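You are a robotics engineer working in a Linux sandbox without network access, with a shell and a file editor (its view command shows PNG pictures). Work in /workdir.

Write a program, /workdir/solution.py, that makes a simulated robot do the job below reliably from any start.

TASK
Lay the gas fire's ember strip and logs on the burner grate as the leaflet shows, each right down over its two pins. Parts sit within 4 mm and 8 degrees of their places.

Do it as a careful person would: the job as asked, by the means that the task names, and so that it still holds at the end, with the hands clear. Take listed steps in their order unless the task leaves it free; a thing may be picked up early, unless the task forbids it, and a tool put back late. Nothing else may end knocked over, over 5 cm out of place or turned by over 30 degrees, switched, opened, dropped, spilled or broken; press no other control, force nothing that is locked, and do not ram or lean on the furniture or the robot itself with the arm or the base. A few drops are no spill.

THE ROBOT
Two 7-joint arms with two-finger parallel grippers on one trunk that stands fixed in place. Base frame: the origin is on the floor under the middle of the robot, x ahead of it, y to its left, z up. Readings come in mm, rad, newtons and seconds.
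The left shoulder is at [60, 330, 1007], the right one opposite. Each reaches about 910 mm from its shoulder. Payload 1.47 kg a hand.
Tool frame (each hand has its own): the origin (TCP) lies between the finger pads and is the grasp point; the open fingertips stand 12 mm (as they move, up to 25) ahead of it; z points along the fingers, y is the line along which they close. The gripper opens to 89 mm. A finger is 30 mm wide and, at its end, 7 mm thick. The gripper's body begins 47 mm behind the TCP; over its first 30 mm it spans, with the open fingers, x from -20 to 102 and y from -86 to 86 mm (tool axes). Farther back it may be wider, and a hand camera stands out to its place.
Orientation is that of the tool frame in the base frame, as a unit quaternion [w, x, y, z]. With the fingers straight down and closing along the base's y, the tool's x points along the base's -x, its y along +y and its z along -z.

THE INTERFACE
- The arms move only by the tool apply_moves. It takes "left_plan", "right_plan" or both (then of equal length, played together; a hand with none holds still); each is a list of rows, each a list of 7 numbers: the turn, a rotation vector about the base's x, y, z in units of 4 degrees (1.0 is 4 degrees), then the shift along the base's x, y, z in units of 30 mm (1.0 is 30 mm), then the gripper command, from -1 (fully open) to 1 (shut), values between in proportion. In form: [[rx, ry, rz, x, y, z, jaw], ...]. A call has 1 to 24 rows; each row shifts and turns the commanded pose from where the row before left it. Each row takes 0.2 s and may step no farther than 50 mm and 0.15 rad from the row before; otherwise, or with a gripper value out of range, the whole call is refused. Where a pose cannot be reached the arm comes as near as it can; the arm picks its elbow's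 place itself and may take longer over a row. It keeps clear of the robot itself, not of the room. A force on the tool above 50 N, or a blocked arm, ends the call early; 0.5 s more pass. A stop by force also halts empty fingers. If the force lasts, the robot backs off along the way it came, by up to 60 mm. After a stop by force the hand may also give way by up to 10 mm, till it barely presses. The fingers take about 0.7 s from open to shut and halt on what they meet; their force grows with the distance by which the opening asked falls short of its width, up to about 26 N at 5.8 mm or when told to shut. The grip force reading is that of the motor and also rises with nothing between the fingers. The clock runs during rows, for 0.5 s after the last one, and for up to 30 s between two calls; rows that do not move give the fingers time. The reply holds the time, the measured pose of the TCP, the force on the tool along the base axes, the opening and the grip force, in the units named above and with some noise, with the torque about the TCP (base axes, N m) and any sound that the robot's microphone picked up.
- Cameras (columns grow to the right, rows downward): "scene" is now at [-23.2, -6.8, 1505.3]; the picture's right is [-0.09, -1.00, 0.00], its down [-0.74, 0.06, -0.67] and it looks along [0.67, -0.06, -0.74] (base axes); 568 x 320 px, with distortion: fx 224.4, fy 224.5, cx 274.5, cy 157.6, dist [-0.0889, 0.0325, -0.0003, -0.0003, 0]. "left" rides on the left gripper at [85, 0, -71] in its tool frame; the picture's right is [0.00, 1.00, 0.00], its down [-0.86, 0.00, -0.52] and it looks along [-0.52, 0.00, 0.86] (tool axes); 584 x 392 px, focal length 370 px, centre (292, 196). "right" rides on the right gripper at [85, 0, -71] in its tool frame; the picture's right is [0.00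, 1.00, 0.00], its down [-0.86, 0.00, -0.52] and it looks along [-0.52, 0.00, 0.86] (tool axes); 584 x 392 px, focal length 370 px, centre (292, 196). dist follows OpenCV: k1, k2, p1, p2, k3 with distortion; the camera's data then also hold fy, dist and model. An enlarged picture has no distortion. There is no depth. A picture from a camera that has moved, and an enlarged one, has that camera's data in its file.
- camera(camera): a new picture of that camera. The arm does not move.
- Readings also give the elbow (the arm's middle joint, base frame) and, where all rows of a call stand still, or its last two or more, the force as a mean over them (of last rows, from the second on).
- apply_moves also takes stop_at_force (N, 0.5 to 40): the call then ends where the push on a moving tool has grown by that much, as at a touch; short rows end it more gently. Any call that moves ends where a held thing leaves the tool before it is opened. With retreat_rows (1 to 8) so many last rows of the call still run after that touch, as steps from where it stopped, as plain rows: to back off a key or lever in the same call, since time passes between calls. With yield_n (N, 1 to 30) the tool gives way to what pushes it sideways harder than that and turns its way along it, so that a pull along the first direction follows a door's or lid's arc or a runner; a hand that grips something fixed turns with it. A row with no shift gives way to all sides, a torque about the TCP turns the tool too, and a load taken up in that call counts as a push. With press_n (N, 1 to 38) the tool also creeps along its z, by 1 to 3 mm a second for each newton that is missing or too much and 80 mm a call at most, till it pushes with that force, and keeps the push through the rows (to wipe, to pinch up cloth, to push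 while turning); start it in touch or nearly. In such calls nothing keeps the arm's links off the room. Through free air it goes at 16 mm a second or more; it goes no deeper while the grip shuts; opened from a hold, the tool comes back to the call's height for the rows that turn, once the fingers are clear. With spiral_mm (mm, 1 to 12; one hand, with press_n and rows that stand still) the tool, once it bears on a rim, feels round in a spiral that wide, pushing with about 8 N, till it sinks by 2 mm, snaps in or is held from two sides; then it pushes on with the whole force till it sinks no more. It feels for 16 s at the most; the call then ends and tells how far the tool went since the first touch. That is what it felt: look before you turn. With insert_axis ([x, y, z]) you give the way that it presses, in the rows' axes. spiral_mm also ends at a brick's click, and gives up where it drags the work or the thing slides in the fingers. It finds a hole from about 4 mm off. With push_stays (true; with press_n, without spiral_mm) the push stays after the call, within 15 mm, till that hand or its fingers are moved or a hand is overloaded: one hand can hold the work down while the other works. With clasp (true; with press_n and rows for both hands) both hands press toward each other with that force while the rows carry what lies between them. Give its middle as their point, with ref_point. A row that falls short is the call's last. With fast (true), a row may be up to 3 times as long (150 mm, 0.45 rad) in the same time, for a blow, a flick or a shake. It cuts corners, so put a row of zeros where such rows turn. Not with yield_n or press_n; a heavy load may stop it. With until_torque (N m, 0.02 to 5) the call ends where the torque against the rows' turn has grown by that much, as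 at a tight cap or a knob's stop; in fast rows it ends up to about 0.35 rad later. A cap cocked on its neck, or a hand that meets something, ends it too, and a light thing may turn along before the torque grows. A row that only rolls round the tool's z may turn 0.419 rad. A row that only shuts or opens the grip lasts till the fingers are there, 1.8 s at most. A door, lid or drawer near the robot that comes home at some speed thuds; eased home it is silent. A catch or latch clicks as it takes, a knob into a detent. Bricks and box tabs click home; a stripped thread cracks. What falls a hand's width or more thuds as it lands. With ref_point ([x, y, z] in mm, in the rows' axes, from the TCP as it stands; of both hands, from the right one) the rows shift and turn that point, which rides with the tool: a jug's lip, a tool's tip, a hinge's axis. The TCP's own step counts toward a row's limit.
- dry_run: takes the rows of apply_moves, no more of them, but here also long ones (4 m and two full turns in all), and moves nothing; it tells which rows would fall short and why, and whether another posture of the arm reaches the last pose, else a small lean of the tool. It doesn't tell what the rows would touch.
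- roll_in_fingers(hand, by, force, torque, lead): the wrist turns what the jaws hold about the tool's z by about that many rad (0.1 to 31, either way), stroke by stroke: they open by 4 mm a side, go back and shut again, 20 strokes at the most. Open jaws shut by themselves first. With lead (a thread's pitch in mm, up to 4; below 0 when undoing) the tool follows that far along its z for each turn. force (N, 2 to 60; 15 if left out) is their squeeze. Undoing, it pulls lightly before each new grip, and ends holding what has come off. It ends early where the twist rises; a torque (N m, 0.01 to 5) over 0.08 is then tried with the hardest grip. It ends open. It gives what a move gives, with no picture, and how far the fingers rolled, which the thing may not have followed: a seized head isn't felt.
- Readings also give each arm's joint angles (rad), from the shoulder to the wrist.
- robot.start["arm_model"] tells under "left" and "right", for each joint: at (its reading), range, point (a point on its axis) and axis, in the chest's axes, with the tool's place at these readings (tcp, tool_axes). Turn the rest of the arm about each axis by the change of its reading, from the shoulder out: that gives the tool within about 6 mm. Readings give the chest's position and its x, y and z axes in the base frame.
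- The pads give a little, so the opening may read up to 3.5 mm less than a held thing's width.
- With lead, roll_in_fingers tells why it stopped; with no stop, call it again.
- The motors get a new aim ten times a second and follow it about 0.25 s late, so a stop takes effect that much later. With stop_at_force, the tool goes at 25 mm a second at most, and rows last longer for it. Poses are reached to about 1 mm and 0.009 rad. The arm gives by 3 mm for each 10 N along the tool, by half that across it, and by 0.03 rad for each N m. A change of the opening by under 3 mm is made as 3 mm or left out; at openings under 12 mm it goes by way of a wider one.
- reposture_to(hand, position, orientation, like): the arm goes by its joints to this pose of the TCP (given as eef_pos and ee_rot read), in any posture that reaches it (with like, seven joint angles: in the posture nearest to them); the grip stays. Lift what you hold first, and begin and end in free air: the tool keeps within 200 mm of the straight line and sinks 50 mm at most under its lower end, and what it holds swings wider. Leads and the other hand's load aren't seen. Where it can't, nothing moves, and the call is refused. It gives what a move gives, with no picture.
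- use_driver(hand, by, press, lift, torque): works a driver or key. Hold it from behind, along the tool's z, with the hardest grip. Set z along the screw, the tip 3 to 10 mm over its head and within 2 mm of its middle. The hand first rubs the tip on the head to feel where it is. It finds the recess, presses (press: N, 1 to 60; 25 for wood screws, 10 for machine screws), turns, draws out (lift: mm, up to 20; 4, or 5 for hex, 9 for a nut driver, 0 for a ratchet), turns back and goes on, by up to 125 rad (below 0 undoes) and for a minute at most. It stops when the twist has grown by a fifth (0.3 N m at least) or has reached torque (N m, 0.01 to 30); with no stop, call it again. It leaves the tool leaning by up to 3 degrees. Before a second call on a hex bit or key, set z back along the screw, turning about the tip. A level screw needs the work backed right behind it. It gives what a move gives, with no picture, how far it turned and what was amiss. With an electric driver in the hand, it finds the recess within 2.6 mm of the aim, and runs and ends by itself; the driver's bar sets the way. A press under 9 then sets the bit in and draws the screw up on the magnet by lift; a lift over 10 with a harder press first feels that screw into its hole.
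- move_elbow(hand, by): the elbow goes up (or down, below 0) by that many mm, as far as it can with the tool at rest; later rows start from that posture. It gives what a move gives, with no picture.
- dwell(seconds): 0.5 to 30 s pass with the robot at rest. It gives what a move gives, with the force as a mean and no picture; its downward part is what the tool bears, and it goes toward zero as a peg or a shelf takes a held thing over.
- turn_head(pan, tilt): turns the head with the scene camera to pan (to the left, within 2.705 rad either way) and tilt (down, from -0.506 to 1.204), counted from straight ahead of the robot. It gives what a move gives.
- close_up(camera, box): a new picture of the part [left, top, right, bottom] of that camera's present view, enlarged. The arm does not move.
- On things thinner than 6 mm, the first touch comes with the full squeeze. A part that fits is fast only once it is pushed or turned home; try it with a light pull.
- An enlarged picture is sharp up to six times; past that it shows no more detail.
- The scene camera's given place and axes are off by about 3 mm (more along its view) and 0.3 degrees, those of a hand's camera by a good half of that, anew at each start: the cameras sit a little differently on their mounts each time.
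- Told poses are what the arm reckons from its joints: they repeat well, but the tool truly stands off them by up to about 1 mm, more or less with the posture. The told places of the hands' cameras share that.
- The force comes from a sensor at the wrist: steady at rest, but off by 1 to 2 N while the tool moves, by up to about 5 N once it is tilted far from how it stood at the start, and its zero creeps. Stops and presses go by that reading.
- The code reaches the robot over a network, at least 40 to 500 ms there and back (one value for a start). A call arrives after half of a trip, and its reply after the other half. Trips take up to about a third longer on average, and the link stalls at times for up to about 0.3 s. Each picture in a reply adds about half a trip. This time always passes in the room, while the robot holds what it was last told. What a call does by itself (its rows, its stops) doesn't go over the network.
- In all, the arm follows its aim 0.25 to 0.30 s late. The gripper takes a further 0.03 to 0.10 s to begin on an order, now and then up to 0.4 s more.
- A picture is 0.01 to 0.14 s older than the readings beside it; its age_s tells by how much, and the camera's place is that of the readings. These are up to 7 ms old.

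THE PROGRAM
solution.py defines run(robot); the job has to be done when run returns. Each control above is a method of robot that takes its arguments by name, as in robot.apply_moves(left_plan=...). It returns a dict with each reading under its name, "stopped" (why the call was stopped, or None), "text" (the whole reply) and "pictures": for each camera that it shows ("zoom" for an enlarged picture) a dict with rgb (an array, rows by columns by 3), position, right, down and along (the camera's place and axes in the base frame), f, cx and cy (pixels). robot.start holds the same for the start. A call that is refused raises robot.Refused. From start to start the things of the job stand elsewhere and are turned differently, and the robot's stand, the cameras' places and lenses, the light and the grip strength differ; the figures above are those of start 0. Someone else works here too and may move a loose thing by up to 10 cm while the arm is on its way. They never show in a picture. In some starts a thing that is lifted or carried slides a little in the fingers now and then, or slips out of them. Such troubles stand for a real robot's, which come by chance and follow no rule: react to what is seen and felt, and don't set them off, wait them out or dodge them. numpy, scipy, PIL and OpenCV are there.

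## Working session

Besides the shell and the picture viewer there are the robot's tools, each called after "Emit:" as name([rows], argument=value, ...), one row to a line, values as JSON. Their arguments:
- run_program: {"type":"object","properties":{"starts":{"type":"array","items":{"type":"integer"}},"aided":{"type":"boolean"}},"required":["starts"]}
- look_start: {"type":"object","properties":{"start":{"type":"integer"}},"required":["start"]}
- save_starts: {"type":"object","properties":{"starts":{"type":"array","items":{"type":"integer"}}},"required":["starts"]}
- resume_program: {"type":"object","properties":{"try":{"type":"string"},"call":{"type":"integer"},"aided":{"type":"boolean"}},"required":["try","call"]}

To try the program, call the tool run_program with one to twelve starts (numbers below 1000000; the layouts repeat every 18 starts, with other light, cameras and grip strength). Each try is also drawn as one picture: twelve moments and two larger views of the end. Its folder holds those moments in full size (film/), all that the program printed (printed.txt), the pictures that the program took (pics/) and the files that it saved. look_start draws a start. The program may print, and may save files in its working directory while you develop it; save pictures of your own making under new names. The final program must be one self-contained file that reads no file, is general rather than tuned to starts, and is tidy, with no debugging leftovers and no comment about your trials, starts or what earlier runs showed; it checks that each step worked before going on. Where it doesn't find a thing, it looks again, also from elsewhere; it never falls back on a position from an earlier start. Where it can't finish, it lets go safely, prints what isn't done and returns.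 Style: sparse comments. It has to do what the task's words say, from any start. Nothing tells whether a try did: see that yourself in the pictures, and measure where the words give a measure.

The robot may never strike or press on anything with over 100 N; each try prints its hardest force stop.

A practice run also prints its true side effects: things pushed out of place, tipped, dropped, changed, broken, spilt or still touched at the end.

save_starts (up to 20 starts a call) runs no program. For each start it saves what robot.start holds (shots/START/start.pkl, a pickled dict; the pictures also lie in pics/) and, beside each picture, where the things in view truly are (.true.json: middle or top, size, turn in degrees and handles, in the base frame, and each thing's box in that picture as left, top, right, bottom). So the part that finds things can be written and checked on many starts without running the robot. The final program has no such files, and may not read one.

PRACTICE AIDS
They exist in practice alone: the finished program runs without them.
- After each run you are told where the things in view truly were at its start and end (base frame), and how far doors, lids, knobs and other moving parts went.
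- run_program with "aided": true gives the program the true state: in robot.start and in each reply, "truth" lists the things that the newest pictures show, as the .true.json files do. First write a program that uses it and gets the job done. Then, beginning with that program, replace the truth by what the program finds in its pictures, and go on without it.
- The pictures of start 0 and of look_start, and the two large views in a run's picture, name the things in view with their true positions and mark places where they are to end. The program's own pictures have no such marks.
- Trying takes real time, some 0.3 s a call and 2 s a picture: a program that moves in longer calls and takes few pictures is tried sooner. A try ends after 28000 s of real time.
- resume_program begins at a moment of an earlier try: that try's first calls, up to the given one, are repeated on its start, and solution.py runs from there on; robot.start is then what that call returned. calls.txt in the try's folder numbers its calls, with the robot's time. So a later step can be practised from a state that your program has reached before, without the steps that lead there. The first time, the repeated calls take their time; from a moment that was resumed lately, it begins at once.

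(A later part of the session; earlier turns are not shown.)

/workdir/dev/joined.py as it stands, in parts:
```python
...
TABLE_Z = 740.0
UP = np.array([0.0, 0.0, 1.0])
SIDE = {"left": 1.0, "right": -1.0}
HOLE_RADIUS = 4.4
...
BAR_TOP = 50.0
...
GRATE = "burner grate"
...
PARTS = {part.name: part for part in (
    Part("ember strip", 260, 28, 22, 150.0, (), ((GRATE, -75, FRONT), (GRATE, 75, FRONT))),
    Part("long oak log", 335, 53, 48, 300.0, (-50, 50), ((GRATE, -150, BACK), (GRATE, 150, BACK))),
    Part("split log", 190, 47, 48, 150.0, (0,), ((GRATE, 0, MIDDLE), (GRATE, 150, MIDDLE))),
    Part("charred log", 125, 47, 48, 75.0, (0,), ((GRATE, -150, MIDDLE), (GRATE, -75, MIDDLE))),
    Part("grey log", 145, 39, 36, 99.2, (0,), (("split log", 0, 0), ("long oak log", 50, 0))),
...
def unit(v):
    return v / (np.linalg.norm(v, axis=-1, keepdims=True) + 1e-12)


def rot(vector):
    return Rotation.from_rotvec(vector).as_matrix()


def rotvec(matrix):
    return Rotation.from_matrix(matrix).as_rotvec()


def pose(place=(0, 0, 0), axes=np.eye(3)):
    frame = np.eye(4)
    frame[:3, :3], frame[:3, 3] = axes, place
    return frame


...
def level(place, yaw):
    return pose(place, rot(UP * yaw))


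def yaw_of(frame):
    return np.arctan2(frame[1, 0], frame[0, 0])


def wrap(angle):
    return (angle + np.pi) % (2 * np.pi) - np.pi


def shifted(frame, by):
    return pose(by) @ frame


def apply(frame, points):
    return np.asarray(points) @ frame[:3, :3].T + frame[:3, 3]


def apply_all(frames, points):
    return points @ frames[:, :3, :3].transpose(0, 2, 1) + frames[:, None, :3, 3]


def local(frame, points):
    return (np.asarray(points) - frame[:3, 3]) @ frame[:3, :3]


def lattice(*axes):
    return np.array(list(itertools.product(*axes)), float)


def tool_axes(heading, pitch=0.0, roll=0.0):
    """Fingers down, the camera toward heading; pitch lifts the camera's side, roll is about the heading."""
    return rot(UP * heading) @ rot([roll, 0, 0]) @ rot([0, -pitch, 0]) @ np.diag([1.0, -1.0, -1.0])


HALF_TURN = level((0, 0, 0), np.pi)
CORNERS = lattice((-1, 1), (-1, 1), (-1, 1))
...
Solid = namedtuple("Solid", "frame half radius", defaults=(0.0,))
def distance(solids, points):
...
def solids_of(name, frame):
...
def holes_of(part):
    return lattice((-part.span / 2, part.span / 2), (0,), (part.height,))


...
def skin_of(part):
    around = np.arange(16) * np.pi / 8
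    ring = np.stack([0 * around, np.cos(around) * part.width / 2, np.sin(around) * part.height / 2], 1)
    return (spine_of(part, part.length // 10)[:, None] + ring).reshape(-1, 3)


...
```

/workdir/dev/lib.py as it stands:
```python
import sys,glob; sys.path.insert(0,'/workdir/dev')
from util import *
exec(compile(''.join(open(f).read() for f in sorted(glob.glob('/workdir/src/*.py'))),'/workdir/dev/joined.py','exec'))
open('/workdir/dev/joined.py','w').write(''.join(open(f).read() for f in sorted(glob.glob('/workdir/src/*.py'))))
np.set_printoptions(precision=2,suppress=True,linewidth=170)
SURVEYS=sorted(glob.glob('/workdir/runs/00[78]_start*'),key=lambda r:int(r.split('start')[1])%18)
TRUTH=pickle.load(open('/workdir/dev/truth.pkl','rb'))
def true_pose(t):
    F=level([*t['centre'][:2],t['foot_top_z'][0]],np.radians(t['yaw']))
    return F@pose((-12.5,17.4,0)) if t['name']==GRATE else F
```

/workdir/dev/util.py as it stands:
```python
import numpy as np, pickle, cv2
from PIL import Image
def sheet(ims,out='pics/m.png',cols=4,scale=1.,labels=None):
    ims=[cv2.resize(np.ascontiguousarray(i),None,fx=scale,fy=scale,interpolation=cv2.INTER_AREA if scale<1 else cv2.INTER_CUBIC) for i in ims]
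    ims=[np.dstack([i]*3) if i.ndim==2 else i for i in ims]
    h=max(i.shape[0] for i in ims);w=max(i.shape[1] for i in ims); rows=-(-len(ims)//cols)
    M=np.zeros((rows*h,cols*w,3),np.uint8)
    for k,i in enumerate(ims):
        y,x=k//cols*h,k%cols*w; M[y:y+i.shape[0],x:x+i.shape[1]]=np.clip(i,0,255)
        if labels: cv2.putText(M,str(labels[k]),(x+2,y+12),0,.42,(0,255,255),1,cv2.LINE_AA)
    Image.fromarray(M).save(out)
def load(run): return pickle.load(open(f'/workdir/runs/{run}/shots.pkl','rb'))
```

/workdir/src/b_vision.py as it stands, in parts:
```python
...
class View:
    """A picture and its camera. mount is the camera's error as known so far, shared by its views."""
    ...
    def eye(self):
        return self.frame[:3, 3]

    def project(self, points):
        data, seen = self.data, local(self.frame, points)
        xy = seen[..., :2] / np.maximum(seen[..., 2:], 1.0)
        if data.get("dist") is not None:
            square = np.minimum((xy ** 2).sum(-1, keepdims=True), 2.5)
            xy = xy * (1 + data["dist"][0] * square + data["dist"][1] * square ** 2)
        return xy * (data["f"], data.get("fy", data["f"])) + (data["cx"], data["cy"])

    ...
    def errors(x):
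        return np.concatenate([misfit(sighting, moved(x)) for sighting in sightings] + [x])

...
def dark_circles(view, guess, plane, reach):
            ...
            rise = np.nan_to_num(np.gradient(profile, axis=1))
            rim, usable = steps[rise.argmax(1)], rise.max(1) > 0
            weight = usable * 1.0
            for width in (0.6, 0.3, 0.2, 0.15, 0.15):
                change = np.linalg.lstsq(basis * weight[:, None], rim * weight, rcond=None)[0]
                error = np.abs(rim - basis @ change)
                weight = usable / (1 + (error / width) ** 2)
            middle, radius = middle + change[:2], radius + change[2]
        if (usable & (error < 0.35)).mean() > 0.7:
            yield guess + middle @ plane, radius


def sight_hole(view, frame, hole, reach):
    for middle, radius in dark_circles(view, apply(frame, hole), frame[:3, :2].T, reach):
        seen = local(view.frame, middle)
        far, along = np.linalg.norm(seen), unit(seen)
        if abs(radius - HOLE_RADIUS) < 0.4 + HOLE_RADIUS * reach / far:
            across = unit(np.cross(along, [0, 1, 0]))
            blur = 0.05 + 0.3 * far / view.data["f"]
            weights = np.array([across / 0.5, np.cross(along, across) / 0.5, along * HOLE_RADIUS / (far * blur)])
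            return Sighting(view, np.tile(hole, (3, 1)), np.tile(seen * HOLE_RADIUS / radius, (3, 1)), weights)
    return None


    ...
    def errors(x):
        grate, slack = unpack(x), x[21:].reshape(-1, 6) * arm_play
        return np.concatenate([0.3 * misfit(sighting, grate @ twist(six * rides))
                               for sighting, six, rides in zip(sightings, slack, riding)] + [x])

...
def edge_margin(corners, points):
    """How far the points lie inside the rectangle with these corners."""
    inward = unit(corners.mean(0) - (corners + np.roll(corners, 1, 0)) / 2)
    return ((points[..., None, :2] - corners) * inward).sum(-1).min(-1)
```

View /workdir/pics/m.png

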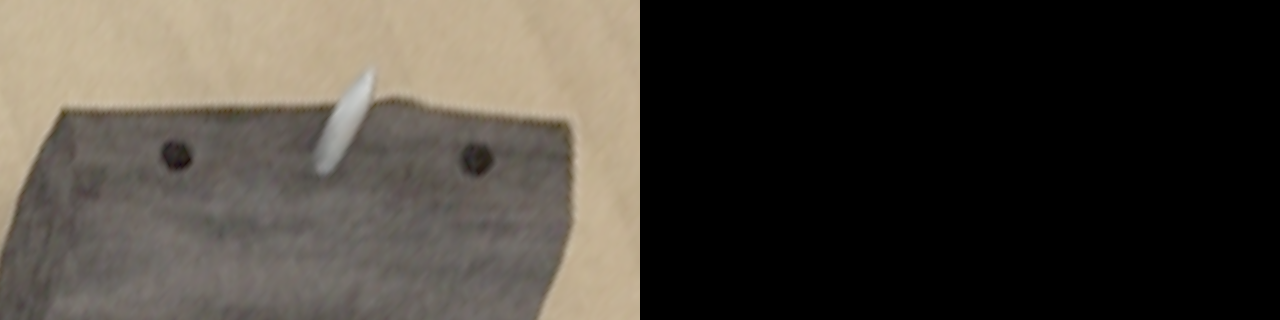

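```bash
cd /workdir; python3 - <<'E'
s=open('src/b_vision.py').read()
s=s.replace("(usable & (error < 0.35)).mean() > 0.7","(usable & (error < 0.3 + 0.15 / scale)).mean() > 0.7")
s=s.replace('''        if abs(radius - HOLE_RADIUS) < 0.4 + HOLE_RADIUS * reach / far:
            across = unit(np.cross(along, [0, 1, 0]))
            blur = 0.05 + 0.3 * far / view.data["f"]
''','''        blur = 0.05 + 0.3 * far / view.data["f"]
        if abs(radius - HOLE_RADIUS) < 0.3 + blur + HOLE_RADIUS * reach / far:
            across = unit(np.cross(along, [0, 1, 0]))
''')
open('src/b_vision.py','w').write(s)
E
python3 dev/t2.py | grep -c MISS
cat > src/c_rig.py <<'E'

# ---------------------------------------------------------------- the robot

FULL_OPENING = 88.8
HAND_CAMERA = pose((85, 0, -71), rot([0, -0.544, 0]) @ rot([0, 0, np.pi / 2]))


class Setback(Exception):
    """A step didn't work."""


def shoulder(hand):
    return np.array([60.0, 330.0 * SIDE[hand], 1007.0])


def spare_reach(hand, tools):
    """How much farther the arm could stretch at these tool poses."""
    along = tools[..., :3, 2]
    back = shoulder(hand) - (tools[..., :3, 3] - 247 * along)
    axial = (back * along).sum(-1)
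    return 640 - np.hypot(np.linalg.norm(back - axial[..., None] * along, axis=-1) - 76, axial)


def outward(hand, point):
    return unit((point - shoulder(hand)) * (1, 1, 0))


def drawn_in(hand, tool):
    while spare_reach(hand, tool) < 0 and np.linalg.norm((tool[:3, 3] - shoulder(hand))[:2]) > 300:
        tool = shifted(tool, -3 * outward(hand, tool[:3, 3]))
    return tool


def backed(tool, by):
    return tool @ pose((0, 0, -by))


def finger_reach(opening):
    return np.sqrt(55.0 ** 2 - (opening / 2 - 8.9) ** 2) - 30.0


class Arm:
    def __init__(self, model, chest):
        self.at, self.axes = np.array(model["at"]), unit(np.array(model["axis"]))
        self.points = np.array(model["point"]) + chest
        self.tool = pose(np.array(model["tcp"]) + chest, np.array(model["tool_axes"]).T)

    def forward(self, angles):
        frame, points, axes = np.eye(4), [], []
        for point, axis, turn in zip(self.points, self.axes, rot(self.axes * (angles - self.at)[:, None])):
            points.append(apply(frame, point))
            axes.append(frame[:3, :3] @ axis)
            frame = frame @ pose(point - turn @ point, turn)
        return frame @ self.tool, np.array(points), np.array(axes)

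    def posture(self, target):
        """Joint angles for this tool pose, with the elbow up and the forearm untwisted."""
        angles, stiffness = np.array([0, 0.5, 0, 1.4, 0, 1.2, 0]), np.array([0.05, 0, 1, 0, 0.5, 0, 0])
        for step in range(80):
            tool, points, axes = self.forward(angles)
            error = np.r_[(target - tool)[:3, 3] / 300, rotvec(target[:3, :3] @ tool[:3, :3].T)]
            jacobian = np.vstack([np.cross(axes, tool[:3, 3] - points).T / 300, axes.T])
            change = jacobian.T @ np.linalg.solve(jacobian @ jacobian.T + 1e-3 * np.eye(6), error)
            if step < 60:
                idle = np.linalg.svd(jacobian)[2][-1]
                change -= 0.5 * idle * (idle @ (stiffness * angles))
            angles = angles + change * min(1, 0.3 / (abs(change).max() + 1e-9))
            angles[3] = max(angles[3], 0.45)
        angles[6] = wrap(angles[6])
        return angles


class Rig:
    """The robot with its latest readings, what it was last told, and its cameras' errors."""

    SWING_HEIGHT = TABLE_Z + 250

    def __init__(self, robot):
        self.robot, self.state = robot, robot.start
        self.arms = {hand: Arm(robot.start["arm_model"][hand], robot.start["chest position"]) for hand in SIDE}
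        self.aims = {hand: self.tool(hand) for hand in SIDE}
        self.openings = dict.fromkeys(SIDE, FULL_OPENING)
        self.mounts = {camera: np.zeros(6) for camera in ("scene", *SIDE)}
        self.overview = None

    def tool(self, hand):
        w, x, y, z = self.state[hand + "_ee_rot"]
        return pose(self.state[hand + "_eef_pos"], Rotation.from_quat([x, y, z, w]).as_matrix())

    def opening(self, hand):
        return self.state[hand + "_opening"]

    def move(self, hand, path=(), opening=None, stride=40.0, rest=0, **options):
        """Goes straight from pose to pose, at most stride in a row; gives why it was stopped, or None."""
        if opening is not None:
            self.openings[hand] = min(opening, FULL_OPENING)
        jaw, rows = float(1 - 2 * self.openings[hand] / FULL_OPENING), []
        for target in path:
            shift, turn = (target - self.aims[hand])[:3, 3], rotvec(target[:3, :3] @ self.aims[hand][:3, :3].T)
            count = int(max(np.linalg.norm(shift) / stride, np.linalg.norm(turn) / 0.14)) + 1
            rows += [(np.r_[np.degrees(turn) / 4, shift / 30] / count).tolist() + [jaw]] * count
            self.aims[hand] = target
        rows += [[0.0] * 6 + [jaw]] * rest
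        for first in range(0, len(rows), 24):
            self.state = self.robot.apply_moves(**{hand + "_plan": rows[first:first + 24]}, **options)
            if self.state["stopped"]:
                self.aims[hand] = self.tool(hand)
                return self.state["stopped"]
        return None

    def go(self, hand, path, **options):
        stopped = self.move(hand, path, **options)
        if stopped or np.linalg.norm((self.tool(hand) - path[-1])[:3, 3]) > 6:
            self.aims[hand] = self.tool(hand)
            raise Setback(f"the {hand} hand was held up: {stopped or 'out of reach'}")

    def raised(self, hand, tool):
        return drawn_in(hand, shifted(tool, UP * max(0, self.SWING_HEIGHT - tool[2, 3])))

    def swing(self, hand, target):
        """Goes to target over the top of everything, and arrives in an easy posture."""
        if self.tool(hand)[2, 3] < self.SWING_HEIGHT - 10:
            self.move(hand, [self.raised(hand, self.tool(hand))])
        above = self.raised(hand, target)
        x, y, z, w = Rotation.from_matrix(above[:3, :3]).as_quat().tolist()
        try:
            self.state = self.robot.reposture_to(hand=hand, position=above[:3, 3].tolist(), orientation=[w, x, y, z],
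                                                 like=self.arms[hand].posture(above).tolist())
            self.aims[hand] = self.tool(hand) if self.state["stopped"] else above
        except self.robot.Refused:
            self.move(hand, [above])

    def park(self, hand):
        aside = pose((260, 560 * SIDE[hand], 1020), tool_axes(0.87 * SIDE[hand], 0.09))
        if np.linalg.norm((self.tool(hand) - aside)[:3, 3]) > 10:
            self.swing(hand, aside)

    def look(self, camera):
        return View(self.robot.camera(camera=camera)["pictures"][camera], self.mounts[camera])

    def zoom(self, camera, whole, points, margin=0.0):
        """An enlarged view of the points, of which whole is the camera's present view."""
        pixels = whole.project((np.reshape(points, (-1, 1, 3)) + margin * CORNERS).reshape(-1, 3))
        low = np.clip(pixels.min(0), 0, whole.size - 16)
        box = np.r_[low, np.clip(pixels.max(0), low + 16, whole.size)].tolist()
        return View(self.robot.close_up(camera=camera, box=box)["pictures"]["zoom"], self.mounts[camera])

    def face_table(self):
        self.state = self.robot.turn_head(pan=-0.1, tilt=0.8)
        self.state = self.robot.dwell(seconds=0.5)
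        self.overview = self.look("scene")

    def table_views(self):
        return [self.zoom("scene", self.overview, middle + CORNERS * (165, 195, 0))
                for middle in lattice((590, 890), (-640, -280, 80, 440), (TABLE_Z + 20,))]

E
cat > src/d_plan.py <<'E'

# ---------------------------------------------------------------- planning

class Relief:
    """How high the things on the table stand, grown by a margin, on a grid of millimetres."""

    CORNER, SHAPE = np.array([200, -1100]), np.array([1000, 2000])

    def __init__(self, solids, margin):
        self.top = np.full(self.SHAPE, TABLE_Z + margin, np.float32)
        around = np.arange(16) * np.pi / 8
        faces = np.vstack([np.stack([0 * around, np.cos(around), np.sin(around)], 1), [[1, 0, 0], [-1, 0, 0]]])
        for frame, half, radius in solids:
            corners = apply(frame, CORNERS * (half + margin))[:, :2] - self.CORNER
            low, high = np.clip([corners.min(0), corners.max(0) + 2], 0, self.SHAPE).astype(int)
            x, y = np.ogrid[low[0]:high[0], low[1]:high[1]]
            x, y = x + self.CORNER[0] - frame[0, 3], y + self.CORNER[1] - frame[1, 3]
            roof, floor = np.inf, -np.inf
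            for face in faces if radius else faces[abs(faces).max(1) > 0.99]:
                out = abs(face) @ (half - (0, radius, radius)) + radius * np.linalg.norm(face[1:]) + margin
                nx, ny, nz = frame[:3, :3] @ face
                if nz >= 0:
                    roof = np.minimum(roof, (out - nx * x - ny * y) / (nz + 1e-6))
                else:
                    floor = np.maximum(floor, (out - nx * x - ny * y) / (nz - 1e-6))
            patch = self.top[low[0]:high[0], low[1]:high[1]]
            np.maximum(patch, np.where(roof > floor, roof + frame[2, 3], 0), out=patch)

    def lack(self, points):
        """How far each set of points would have to rise to be clear."""
        cells = np.clip((points[..., :2] - self.CORNER + 0.5).astype(int), 0, self.SHAPE - 1)
        return (self.top[cells[..., 0], cells[..., 1]] - points[..., 2]).max(-1)


# A finger's points are counted from the inner edge of its tip; the housing's lie in the tool frame.
FINGER = np.vstack([lattice(np.linspace(-16, 16, 7), (0, 7), (0,)), lattice((-8, 0, 8), (10, 13), (-8,)),
                    lattice((-13, 0, 13), (16,), (-42,)), lattice((-6, 6), (24,), (-49,)),
                    lattice((-6, 6), (32,), (-57,)), lattice((0,), (40,), (-64,)), lattice((0,), (48,), (-72,))])
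HOUSING = np.vstack([lattice(np.linspace(-20, 28, 7), (-50, -30, -10, 0, 10, 30, 50), (-47,)),
                     lattice((-52, -42, -32), (-17, 0, 17), (-80,)), lattice((72, 83, 94, 105), (-20, 0, 20), (-64,)),
                     lattice((105,), (-20, 20), (-97,)), lattice((-50, 0, 50), (-50, 0, 50), (-130, -240))])


def gripper_points(openings):
    openings = np.asarray(openings, float)[..., None]
    finger = FINGER + np.stack([0 * openings, openings / 2, finger_reach(openings - 6)], -1)
    return np.concatenate([finger, finger * (1, -1, 1), HOUSING + 0 * finger[..., :1, :]], -2)


# tool: its pose in the part's frame; width: the part's between the fingers
Grip = namedtuple("Grip", "tool width cost")
Errand = namedtuple("Errand", "cost hand grip start goal path")


@lru_cache(None)
def grips_of(part):
    """All the ways to hold the part, as one Grip of arrays."""
    offsets = [x for x in (0, -12, 12, -25, 25, -38, 38, -55, 55, -75, 75) if abs(x) < min(part.length / 2 - 30, 2e3 / part.height)]
    rolls = np.radians([0, -6, 6, -12, 12, -16, 16, -20, 20, -24, 24, -28, 28, -33, 33])
    heft = part.length * part.width * part.height / 4e5
    grips = []
    for facing, pitch, roll in lattice((0, np.pi), np.radians([0, 10, -10, 20, 30, 40]), rolls):
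        axes = tool_axes(facing, pitch, roll)
        width = np.linalg.norm([part.width * np.cos(roll), part.height * np.sin(roll)], 1.6)
        for offset, depth in lattice(offsets, (13, 10, 7.5, 5, 3, 1, -1)):
            tool = pose((offset, 0, part.height / 2) - axes[:, 2] * (finger_reach(width) - depth), axes)
            bite = depth + 8 * np.tan(abs(pitch)) - 0.2 * width * abs(np.sin(roll))
            holes = local(tool @ HAND_CAMERA, holes_of(part))
            blind = ((abs(holes[:, 1]) + 8) / holes[:, 2]).clip(0, None)[holes[:, 2] > 0].min() > 0.53
            cost = (roll / 0.3) ** 2 + (pitch / 0.5) ** 2 + (offset * heft / 25) ** 2 + (max(0, 10 - bite) / 4) ** 2 + blind
            grips.append((tool, width, cost))
    tools, widths, costs = map(np.array, zip(*grips))
    clear = distance(solids_of(part.name, np.eye(4)), apply_all(tools, HOUSING)).min(1) > 4
    return Grip(tools[clear], widths[clear], costs[clear])


class Planner:
    """Finds a hand, a grip and a way for one part among all the other things."""

    def __init__(self, part, solids, table, arms):
        self.part, self.table, self.arms = part, table, arms
        self.tight, self.easy, self.wide = [Relief(solids, margin) for margin in (1.5, 4.0, 14.0)]

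    def crowding(self, tools, openings):
        """The cost of coming close to things with the hand at these poses and on its way out of them."""
        points, along = apply_all(tools, gripper_points(openings)), tools[:, None, :3, 2]
        points = np.concatenate([points - back * along for back in (0, 12, 30, 60)], 1)
        return np.where(self.tight.lack(points) > 0, np.inf, 0.7 * (self.easy.lack(points) > 0))

    def costs_at(self, hand, frame):
        """What each grip costs on top of its own where the part lies at frame."""
        grips = grips_of(self.part)
        tools = frame @ grips.tool
        costs = self.strain(hand, tools)
        usable = np.isfinite(costs)
        costs[usable] += self.crowding(tools[usable], grips.width[usable] + 6)
        return costs

    @staticmethod
    def strain(hand, tools):
        spare = np.minimum(spare_reach(hand, tools), spare_reach(hand, shifted(tools, 40 * UP)))
        facing = (unit(tools[..., :3, 0] * (1, 1, 0)) * outward(hand, tools[..., :3, 3])).sum(-1)
        return np.where((spare > 0) & (facing > -0.8), 0.3 * (1 - facing) + 0.3 * (spare < 8), np.inf)

    def widest_opening(self, tool, width):
        openings = width + np.array([20, 14, 10, 8, 6])
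        return openings[self.crowding(np.array([tool] * len(openings)), openings).argmin()]

    def path(self, hand, grip, start, goal):
        """The cost and the part's poses of a low way over the table from above start to above goal."""
        middle = pose(UP * self.part.height / 2)
        first, last = start @ middle, goal @ middle
        turn, shift = rotvec(last[:3, :3] @ first[:3, :3].T), (last - first)[:3, 3]
        points = np.vstack([skin_of(self.part), apply(grip.tool, gripper_points(grip.width))])
        share = np.linspace(0, 1, int(np.linalg.norm(shift) / 25 + np.linalg.norm(turn) / 0.15) + 6)[:, None]
        best = (np.inf, None)
        for bulge, haste in lattice((0, 25, 50, 90, 130, 180), (1, 0.7, 1.6)):
            places = first[:3, 3] + share * shift
            places -= bulge * np.sin(np.pi * share) * outward(hand, places)
            frames = np.array([pose(place, axes @ first[:3, :3]) for place, axes in zip(places, rot(share ** haste * turn))])
            frames = frames @ np.linalg.inv(middle)
            height = frames[:, 2, 3] + np.maximum(self.wide.lack(apply_all(frames, points)), -shift[2] * share[:, 0])
            height = np.max([height, np.r_[height[1:], 0], np.r_[0, height[:-1]]], 0)
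            height = np.minimum(np.maximum.accumulate(height), np.maximum.accumulate(height[::-1])[::-1])
            frames[:, 2, 3] = height
            margins = edge_margin(self.table, places)
            tools = frames @ grip.tool
            facing = (unit(tools[:, :3, 0] * (1, 1, 0)) * outward(hand, tools[:, :3, 3])).sum(1)
            if spare_reach(hand, tools).min() > -2 and facing.min() > -0.85 and margins.min() >= min(60, margins[0]):
                cost = (height.max() - TABLE_Z + 0.2 * bulge + 3 * abs(haste - 1)) / 100 + 0.2 * np.linalg.norm(turn)
                best = min(best, (cost, frames), key=lambda found: found[0])
        return best

    def first_workable(self, choices, start):
        """The cheapest errand from the first few of the (cost, hand, grip's number, goal) that have a way."""
        errands = []
        for cost, hand, number, goal in sorted(choices, key=lambda choice: choice[0])[:60]:
            grip = Grip(*(column[number] for column in grips_of(self.part)))
            extra, path = self.path(hand, grip, start, goal)
            if path is not None:
                errands.append(Errand(cost + extra, hand, grip, start, goal, path))
            if len(errands) == 4:
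                break
        return min(errands, key=lambda errand: errand.cost, default=None)

    def free_spots(self):
        frames = np.array([level((x, y, TABLE_Z), yaw) for x, y, yaw in
                           lattice(range(500, 900, 20), range(-700, 500, 25), np.arange(12) * np.pi / 6)])
        points = apply_all(frames, skin_of(self.part)[::4] * (1, 1.5, 0) + UP * 15)
        return frames[(self.wide.lack(points) < 0) & (edge_margin(self.table, points).min(1) > 25)]

    def errand(self, start, goal):
        """The next thing to do with the part: take it to goal, or to where it is easier to take there from."""
        own = grips_of(self.part).cost
        taking = {hand: own + self.costs_at(hand, start) for hand in SIDE}
        goals = (goal, goal @ HALF_TURN)
        putting = {(hand, end): own + self.costs_at(hand, goals[end]) for hand in SIDE for end in (0, 1)}
        direct = self.first_workable([(cost[number], hand, number, goals[end]) for (hand, end), put in putting.items()
                                      for cost in [taking[hand] + put - own] for number in cheapest(cost, 30)], start)
        if direct and direct.cost < 7:
            return direct

        spots, tools = self.free_spots(), grips_of(self.part).tool

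        def costs_on_spots(hand, costs):
            numbers = cheapest(costs, 150)
            return numbers, costs[numbers] + self.strain(hand, spots[:, None] @ tools[numbers])

        onward = np.hstack([costs_on_spots(hand, put)[1] for (hand, _), put in putting.items()]).min(1, initial=np.inf)
        onward += np.linalg.norm((spots - start)[:, :3, 3], axis=1) / 300 + 0.2 * abs(spots - start)[:, :2, 0].sum(1)
        choices = []
        for hand in SIDE:
            numbers, costs = costs_on_spots(hand, taking[hand])
            total = 0.4 * costs.min(1, initial=np.inf) + onward + 3
            choices += [(total[spot], hand, numbers[costs[spot].argmin()], spots[spot]) for spot in cheapest(total, 60)]
        return min(filter(None, (direct, self.first_workable(choices, start))), key=lambda errand: errand.cost, default=None)


def cheapest(costs, count):
    order = np.argsort(costs)[:count]
    return order[np.isfinite(costs[order])]


def seat_of(part, frames):
    """Where the part belongs, given where its carriers are."""
    a, b = [apply(frames[name], (x, y, BAR_TOP if name == GRATE else PARTS[name].height)) for name, x, y in part.pins]
    return level((a + b) / 2, np.arctan2(b[1] - a[1], b[0] - a[0]))

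E
cat > dev/t4.py <<'E'
from lib import *
import time
ROOM=pickle.load(open('dev/room.pkl','rb'))
def desc(p,g):
    z=g.tool[:3,2]; x=g.tool[:3,0]
    tip=g.tool[:3,3]+z*finger_reach(g.width); t=(tip-(0,0,p.height/2))[1:]@z[1:]/(z[1:]@z[1:])
    return 'f%+d o%+.0f p%+.0f r%+.0f d%.0f'%(np.sign(x[0]),(tip-t*z)[0],np.degrees(np.arcsin(z[0]*np.sign(x[0]))),np.degrees(np.arctan2(z[1],-z[2])),t)
if __name__=='__main__':
  for k in map(int,sys.argv[1:]) if sys.argv[1:] else range(18):
    top,leaf=ROOM[k]; leaf=[Solid(*s) for s in leaf]
    fr={n:true_pose(t) for n,t in TRUTH[k].items()}
    print('layout',k)
    for n,p in PARTS.items():
        for tr in range(3):
            t0=time.time()
            P=Planner(p,leaf+[s for m,f in fr.items() if m!=n for s in solids_of(m,f)],top,None)
            goal=seat_of(p,fr); e=P.errand(fr[n],goal)
            if e is None: print('   ',n,'NONE !!!!!!!!!!'); break
            fin=e.goal[2,3]>745
            if e.cost>4.5 or not fin: print('   ',n[:5],e.hand[0],'%.1f'%e.cost,desc(p,e.grip),'h%.0f'%(e.path[:,2,3].max()-740),'' if fin else 'via %s %.0f'%(e.goal[:2,3],np.degrees(yaw_of(e.goal))),'%.1fs'%(time.time()-t0))
            fr[n]=e.goal
            if fin: break
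        fr[n]=goal
E
time python3 dev/t4.py
```

```text
1
layout 0
    long  l 8.3 f+1 o+0 p+0 r-6 d13 h14 via [700. 175.] 30 1.3s
    long  r 6.9 f+1 o-12 p+30 r-16 d5 h93  0.6s
    grey  l 4.2 f-1 o+0 p-0 r+0 d13 h14 via [600. 200.] 180 1.7s
    thin  r 6.3 f+1 o-0 p+30 r-6 d1 h167  1.2s
layout 1
    long  l 4.8 f+1 o-12 p+20 r+12 d8 h83  0.6s
    thin  r 5.7 f-1 o+55 p+30 r+0 d1 h167  1.1s
layout 2
    thin  r 6.7 f-1 o+75 p+30 r+6 d1 h25 via [ 800. -350.] -150 2.3s
layout 3
    thin branch NONE !!!!!!!!!!
layout 4
    long  r 4.8 f+1 o-12 p+30 r-6 d7 h94  0.7s
    grey  l 4.2 f+1 o+0 p+0 r+0 d13 h14 via [580. 200.] 60 1.9s
    thin  r 4.6 f-1 o-0 p+30 r+0 d1 h167  1.2s
layout 5
    ember l 4.6 f+1 o-0 p+30 r+0 d1 h83  1.8s
    long  r 5.4 f+1 o-12 p+30 r-6 d7 h94  0.5s
    grey  l 3.9 f-1 o+0 p-0 r+0 d13 h14 via [600. 200.] 180 1.3s
    thin  r 6.4 f-1 o+55 p+10 r-12 d3 h14 via [ 740. -550.] 120 2.0s
    thin  r 4.6 f-1 o-0 p+30 r+0 d3 h167  0.9s
layout 6
    grey  l 6.3 f+1 o-38 p+40 r-6 d3 h131  0.9s
    thin  r 8.7 f-1 o+55 p+20 r-16 d-1 h108 via [ 800. -425.] 150 1.9s
layout 7
    long  r 4.6 f+1 o+0 p+30 r+0 d3 h95  0.6s
    thin  r 8.8 f+1 o+0 p+0 r-24 d1 h14 via [ 780. -450.] 60 2.2s
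layout 8
    thin  r 5.5 f-1 o-0 p-0 r+12 d5 h14 via [ 780. -375.] -150 2.4s
layout 9
    ember l 5.7 f+1 o+12 p+0 r+0 d8 h14 via [660. 200.] 0 1.7s
    ember r 4.7 f+1 o-0 p+30 r+0 d1 h83  1.3s
    thin  r 5.4 f-1 o+55 p+30 r+0 d1 h167  1.4s
layout 10
    long  l 7.1 f+1 o-12 p+30 r+16 d5 h83  1.1s
    thin  r 9.2 f-1 o+55 p+0 r-24 d1 h14 via [ 780. -450.] 150 1.9s
layout 11
    grey  l 4.0 f+1 o+0 p+0 r+0 d13 h14 via [600. 200.] 30 1.5s
    thin branch NONE !!!!!!!!!!
layout 12
    long  l 6.8 f+1 o-12 p+40 r+12 d5 h83  0.5s
    grey  l 4.6 f-1 o+0 p-0 r+0 d13 h14 via [560. 225.] 90 1.8s
    thin  r 5.5 f-1 o+0 p+40 r+0 d1 h167  0.9s
layout 13
    thin  r 6.0 f-1 o+75 p+30 r-6 d1 h14 via [ 760. -550.] 120 1.9s
layout 14
    ember l 4.6 f+1 o-75 p+20 r+0 d3 h83  1.0s
    grey  l 5.8 f+1 o+0 p+0 r+0 d13 h14 via [580. 250.] 90 1.9s
    grey  r 5.8 f+1 o+0 p+10 r-16 d5 h131  0.8s
    thin  r 4.9 f-1 o+75 p+20 r+0 d3 h167  0.7s
layout 15
    thin  r 6.9 f-1 o-75 p+0 r-12 d5 h42 via [ 780. -375.] 60 2.4s
layout 16
    long  l 7.6 f+1 o-0 p+10 r+0 d13 h53 via [560. 250.] -90 1.0s
    charr r 4.8 f+1 o+25 p-10 r-6 d8 h131  1.2s
    grey  l 5.8 f+1 o-25 p+40 r-6 d3 h131  0.6s
layout 17
    long  r 4.5 f+1 o+0 p+30 r-6 d3 h95  0.5s
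    grey  l 4.3 f+1 o+0 p+0 r+0 d13 h14 via [580. 175.] -60 1.2s
    thin  r 7.9 f+1 o-75 p+0 r-20 d3 h14 via [ 740. -575.] 30 1.9s
real	2m36.698s
user	2m20.424s
sys	0m16.433s
```

```bash
cd /workdir; python3 dev/t2.py | grep -B1 MISS; python3 - <<'E'
s=open('src/d_plan.py').read()
s=s.replace("self.top = np.full(self.SHAPE, TABLE_Z + margin, np.float32)","self.top = np.full(self.SHAPE, TABLE_Z + margin - 1.5, np.float32)")
s=s.replace("-24, 24, -28, 28, -33, 33])","-24, 24, -28, 28, -31, 31, -35, 35])")
s=s.replace("(13, 10, 7.5, 5, 3, 1, -1)","(13, 10, 7.5, 5, 3, 1.5, 0, -2.5)")
s=s.replace("def __init__(self, part, solids, table, arms):\n        self.part, self.table, self.arms = part, table, arms","def __init__(self, part, solids, table, eye):\n        self.part, self.table, self.eye = part, table, eye")
a=s.index("    def free_spots(self):"); b=s.index("def cheapest(")
s=s[:a]+'''    def free_spots(self):
        """Poses on the table with room for the part and in plain sight, and what it costs that things are near."""
        frames = np.array([level((x, y, TABLE_Z), yaw) for x, y, yaw in
                           lattice(range(500, 900, 20), range(-700, 500, 25), np.arange(12) * np.pi / 6)])
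        outline = skin_of(self.part)[::4] * (1, 1, 0) + UP * 15
        points = apply_all(frames, outline * (1, 1.5, 1))
        frames = frames[(self.wide.lack(points) < 0) & (edge_margin(self.table, points).min(1) > 25)]
        holes = apply_all(frames, holes_of(self.part))
        rays = np.concatenate([holes + far * unit(self.eye - holes) for far in range(0, 240, 10)], 1)
        frames = frames[self.wide.lack(rays) < 0]
        return frames, sum(0.5 * (self.wide.lack(apply_all(frames, outline * (1.1, k, 1))) > 0) for k in (2.5, 3.5))

    def to_seat(self, start, seat):
        own = grips_of(self.part).cost
        choices = []
        for hand in SIDE:
            taking = own + self.costs_at(hand, start)
            for goal in (seat, seat @ HALF_TURN) if np.isfinite(taking).any() else ():
                costs = taking + self.costs_at(hand, goal)
                choices += [(costs[number], hand, number, goal) for number in cheapest(costs, 30)]
        return self.first_workable(choices, start)

    def to_spot(self, start, seat):
        """The errand that brings the part to where it is easiest to take to its seat from."""
        grips, (spots, nearness) = grips_of(self.part), self.free_spots()
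        toll = 2 + nearness + np.linalg.norm((spots - start)[:, :3, 3], axis=1) / 300 + 0.2 * abs(spots - start)[:, :2, 0].sum(1)
        legs = [(hand, grips.cost + self.costs_at(hand, frame)) for frame in (start, seat, seat @ HALF_TURN) for hand in SIDE]
        choices = []
        for exact in (False, True):
            least, numbers = [], []
            for hand, costs in legs:
                short = np.argsort(costs)[:120]
                tools = spots[:, None] @ grips.tool[short]
                total = costs[short] + self.strain(hand, tools)
                if exact:
                    total += [self.crowding(row, grips.width[short] + 6) for row in tools]
                least.append(total.min(1))
                numbers.append(short[total.argmin(1)])
            total = 0.4 * np.array(least[:2]) + np.min(least[2:], 0) + toll
            best = [np.unravel_index(k, total.shape) for k in cheapest(total.ravel(), 60)]
            choices = [(total[leg, spot], legs[leg][0], numbers[leg][spot], spots[spot]) for leg, spot in best]
            if not best:
                break
            spots, toll = spots[[spot for _, spot in best]], toll[[spot for _, spot in best]]
        return self.first_workable(choices, start)

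    def errand(self, start, seat):
        direct = self.to_seat(start, seat)
        if direct and direct.cost < 6:
            return direct
        return min(filter(None, (direct, self.to_spot(start, seat))), key=lambda errand: errand.cost, default=None)


'''+s[b:]
open('src/d_plan.py','w').write(s)
s=open('src/c_rig.py').read()
s=s.replace("return 640 - np.hypot","return 644 - np.hypot")
open('src/c_rig.py','w').write(s)
s=open('src/d_plan.py').read()
s=s.replace("0.3 * (1 - facing) + 0.3 * (spare < 8)","0.3 * (1 - facing) + np.maximum(0, 1 - spare / 12)")
open('src/d_plan.py','w').write(s)
s=open('dev/t4.py').read()
s=s.replace("top,None)","top,np.array([-23,-7,1505.]))")
s=s.replace("    for n,p in PARTS.items():\n","""    n='thin branch';P=Planner(PARTS[n],leaf+[s for m,f in fr.items() if m!=n for s in solids_of(m,f)],top,None)
    c=grips_of(PARTS[n]).cost+P.costs_at('right',fr[n]); print('    early branch %.1f'%c.min(),desc(PARTS[n],Grip(*(a[c.argmin()] for a in grips_of(PARTS[n])))))
    for n,p in PARTS.items():
""")
open('dev/t4.py','w').write(s)
E
(python3 dev/t4.py 0 1 2 3 4 5 6 7 8 > /tmp/a.txt &  python3 dev/t4.py 9 10 11 12 13 14 15 16 17 > /tmp/b.txt; wait); cat /tmp/a.txt /tmp/b.txt
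```

```text
11 share 0.61 [ 0.    0.83  2.06  2.09  0.05 -0.04] flip 0.38 leaf [1063.  -87.]
    embe 5 0.2 | long 15 0.5 | spli 10 -0.2 | char MISS 1 | grey 16 0.2 | birc 11 -0.1 | thin 4 -0.2 | 4.0s
layout 0
    early branch 1.3 f+1 o-55 p+10 r+0 d8
    long  r 8.1 f+1 o-12 p+40 r-16 d5 h94  3.4s
    grey  l 3.2 f-1 o+0 p-0 r+0 d13 h12 via [600. 175.] 180 3.6s
    thin  r 5.6 f-1 o-38 p-0 r+12 d8 h167  1.0s
layout 1
    early branch 2.7 f-1 o+55 p+30 r+0 d5
    long  l 4.8 f+1 o-12 p+20 r+12 d8 h83  0.8s
    thin  r 4.1 f-1 o+55 p+30 r+0 d1 h12 via [ 740. -500.] 150 5.1s
layout 2
    early branch 3.9 f-1 o+55 p+10 r+12 d5
    thin  r 5.9 f-1 o+75 p+20 r+6 d5 h44 via [ 760. -400.] -150 5.4s
layout 3
    early branch 8.6 f-1 o-0 p-0 r+24 d3
    thin branch NONE !!!!!!!!!!
layout 4
    early branch 1.6 f-1 o+55 p+20 r+0 d5
    long  r 4.8 f+1 o-12 p+30 r-6 d7 h94  0.8s
    grey  l 3.2 f+1 o+0 p+0 r+0 d13 h12 via [580. 200.] 60 3.6s
layout 5
    early branch 4.3 f+1 o+38 p-10 r-12 d5
    long  r 5.3 f+1 o-12 p+30 r-6 d7 h94  0.6s
    grey  l 2.9 f-1 o+0 p-0 r+0 d10 h12 via [600. 175.] 180 3.9s
    thin  r 6.3 f-1 o+55 p+10 r-12 d5 h12 via [ 740. -525.] 120 4.6s
layout 6
    early branch 5.6 f-1 o+55 p+40 r-6 d0
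    grey  l 3.3 f+1 o+0 p+0 r+0 d13 h12 via [560. 225.] -90 4.6s
    thin  r 7.0 f-1 o+55 p+20 r-12 d2 h107 via [ 740. -475.] 150 4.9s
layout 7
    early branch 8.7 f-1 o+0 p+0 r-24 d3
    long  r 4.7 f+1 o-12 p+30 r+0 d7 h95  0.8s
    thin  r 7.5 f-1 o+0 p+0 r-24 d3 h12 via [ 700. -500.] 120 4.6s
layout 8
    early branch 2.3 f-1 o-0 p-0 r+12 d8
    thin  r 6.0 f-1 o+12 p+20 r+6 d5 h167  0.8s
layout 9
    early branch 2.6 f-1 o+75 p+20 r+0 d5
    ember r 6.2 f+1 o-75 p+40 r+0 d0 h83  5.3s
    thin  r 5.5 f-1 o+75 p+20 r+0 d5 h167  1.2s
layout 10
    early branch 9.7 f-1 o+38 p+0 r-24 d3
    long  l 6.8 f+1 o+0 p+30 r+16 d3 h83  3.0s
    thin  r 8.4 f-1 o+38 p+0 r-24 d3 h12 via [ 780. -450.] 150 4.7s
layout 11
    early branch 15.7 f+1 o+0 p+0 r+31 d-0
    grey  l 3.0 f+1 o+0 p+0 r+0 d13 h12 via [600. 200.] 30 4.2s
    thin  r 9.9 f+1 o+0 p+0 r+31 d-0 h12 via [ 720. -525.] -60 5.6s
layout 12
    early branch 1.4 f-1 o+55 p+10 r+0 d8
    long  r 6.5 f+1 o-12 p+40 r-12 d3 h94  3.4s
    grey  l 3.5 f-1 o+0 p-0 r+0 d10 h12 via [560. 225.] 90 3.8s
    thin  r 5.0 f-1 o+0 p+30 r+0 d5 h167  1.0s
layout 13
    early branch 5.0 f-1 o+75 p+10 r-12 d5
    thin  r 5.2 f-1 o+75 p+10 r-12 d5 h12 via [ 760. -525.] 120 4.8s
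layout 14
    early branch 2.4 f-1 o+75 p+20 r+0 d5
    grey  l 6.1 f-1 o+0 p-0 r+0 d10 h12 via [560. 225.] 90 3.9s
    thin  r 4.8 f-1 o+0 p+40 r+0 d0 h167  0.7s
layout 15
    early branch 2.3 f+1 o+0 p+0 r-12 d8
    thin  r 6.7 f-1 o-75 p+0 r-12 d8 h143 via [ 700. -475.] 120 5.4s
layout 16
    early branch 1.6 f-1 o+55 p+20 r+0 d5
    long  l 7.5 f+1 o-12 p+40 r+16 d5 h83  3.2s
    charr r 5.2 f+1 o+25 p-10 r-6 d8 h131  1.0s
    grey  l 5.5 f+1 o-38 p+40 r-6 d-0 h131  0.4s
layout 17
    early branch 8.7 f-1 o-38 p-10 r-20 d2
    long  r 4.5 f+1 o+0 p+30 r-6 d3 h95  0.7s
    grey  l 3.2 f+1 o+0 p+0 r+0 d10 h12 via [600. 125.] -60 3.6s
    thin  r 7.4 f+1 o-55 p+10 r-20 d2 h12 via [ 780. -550.] 30 4.4s
```

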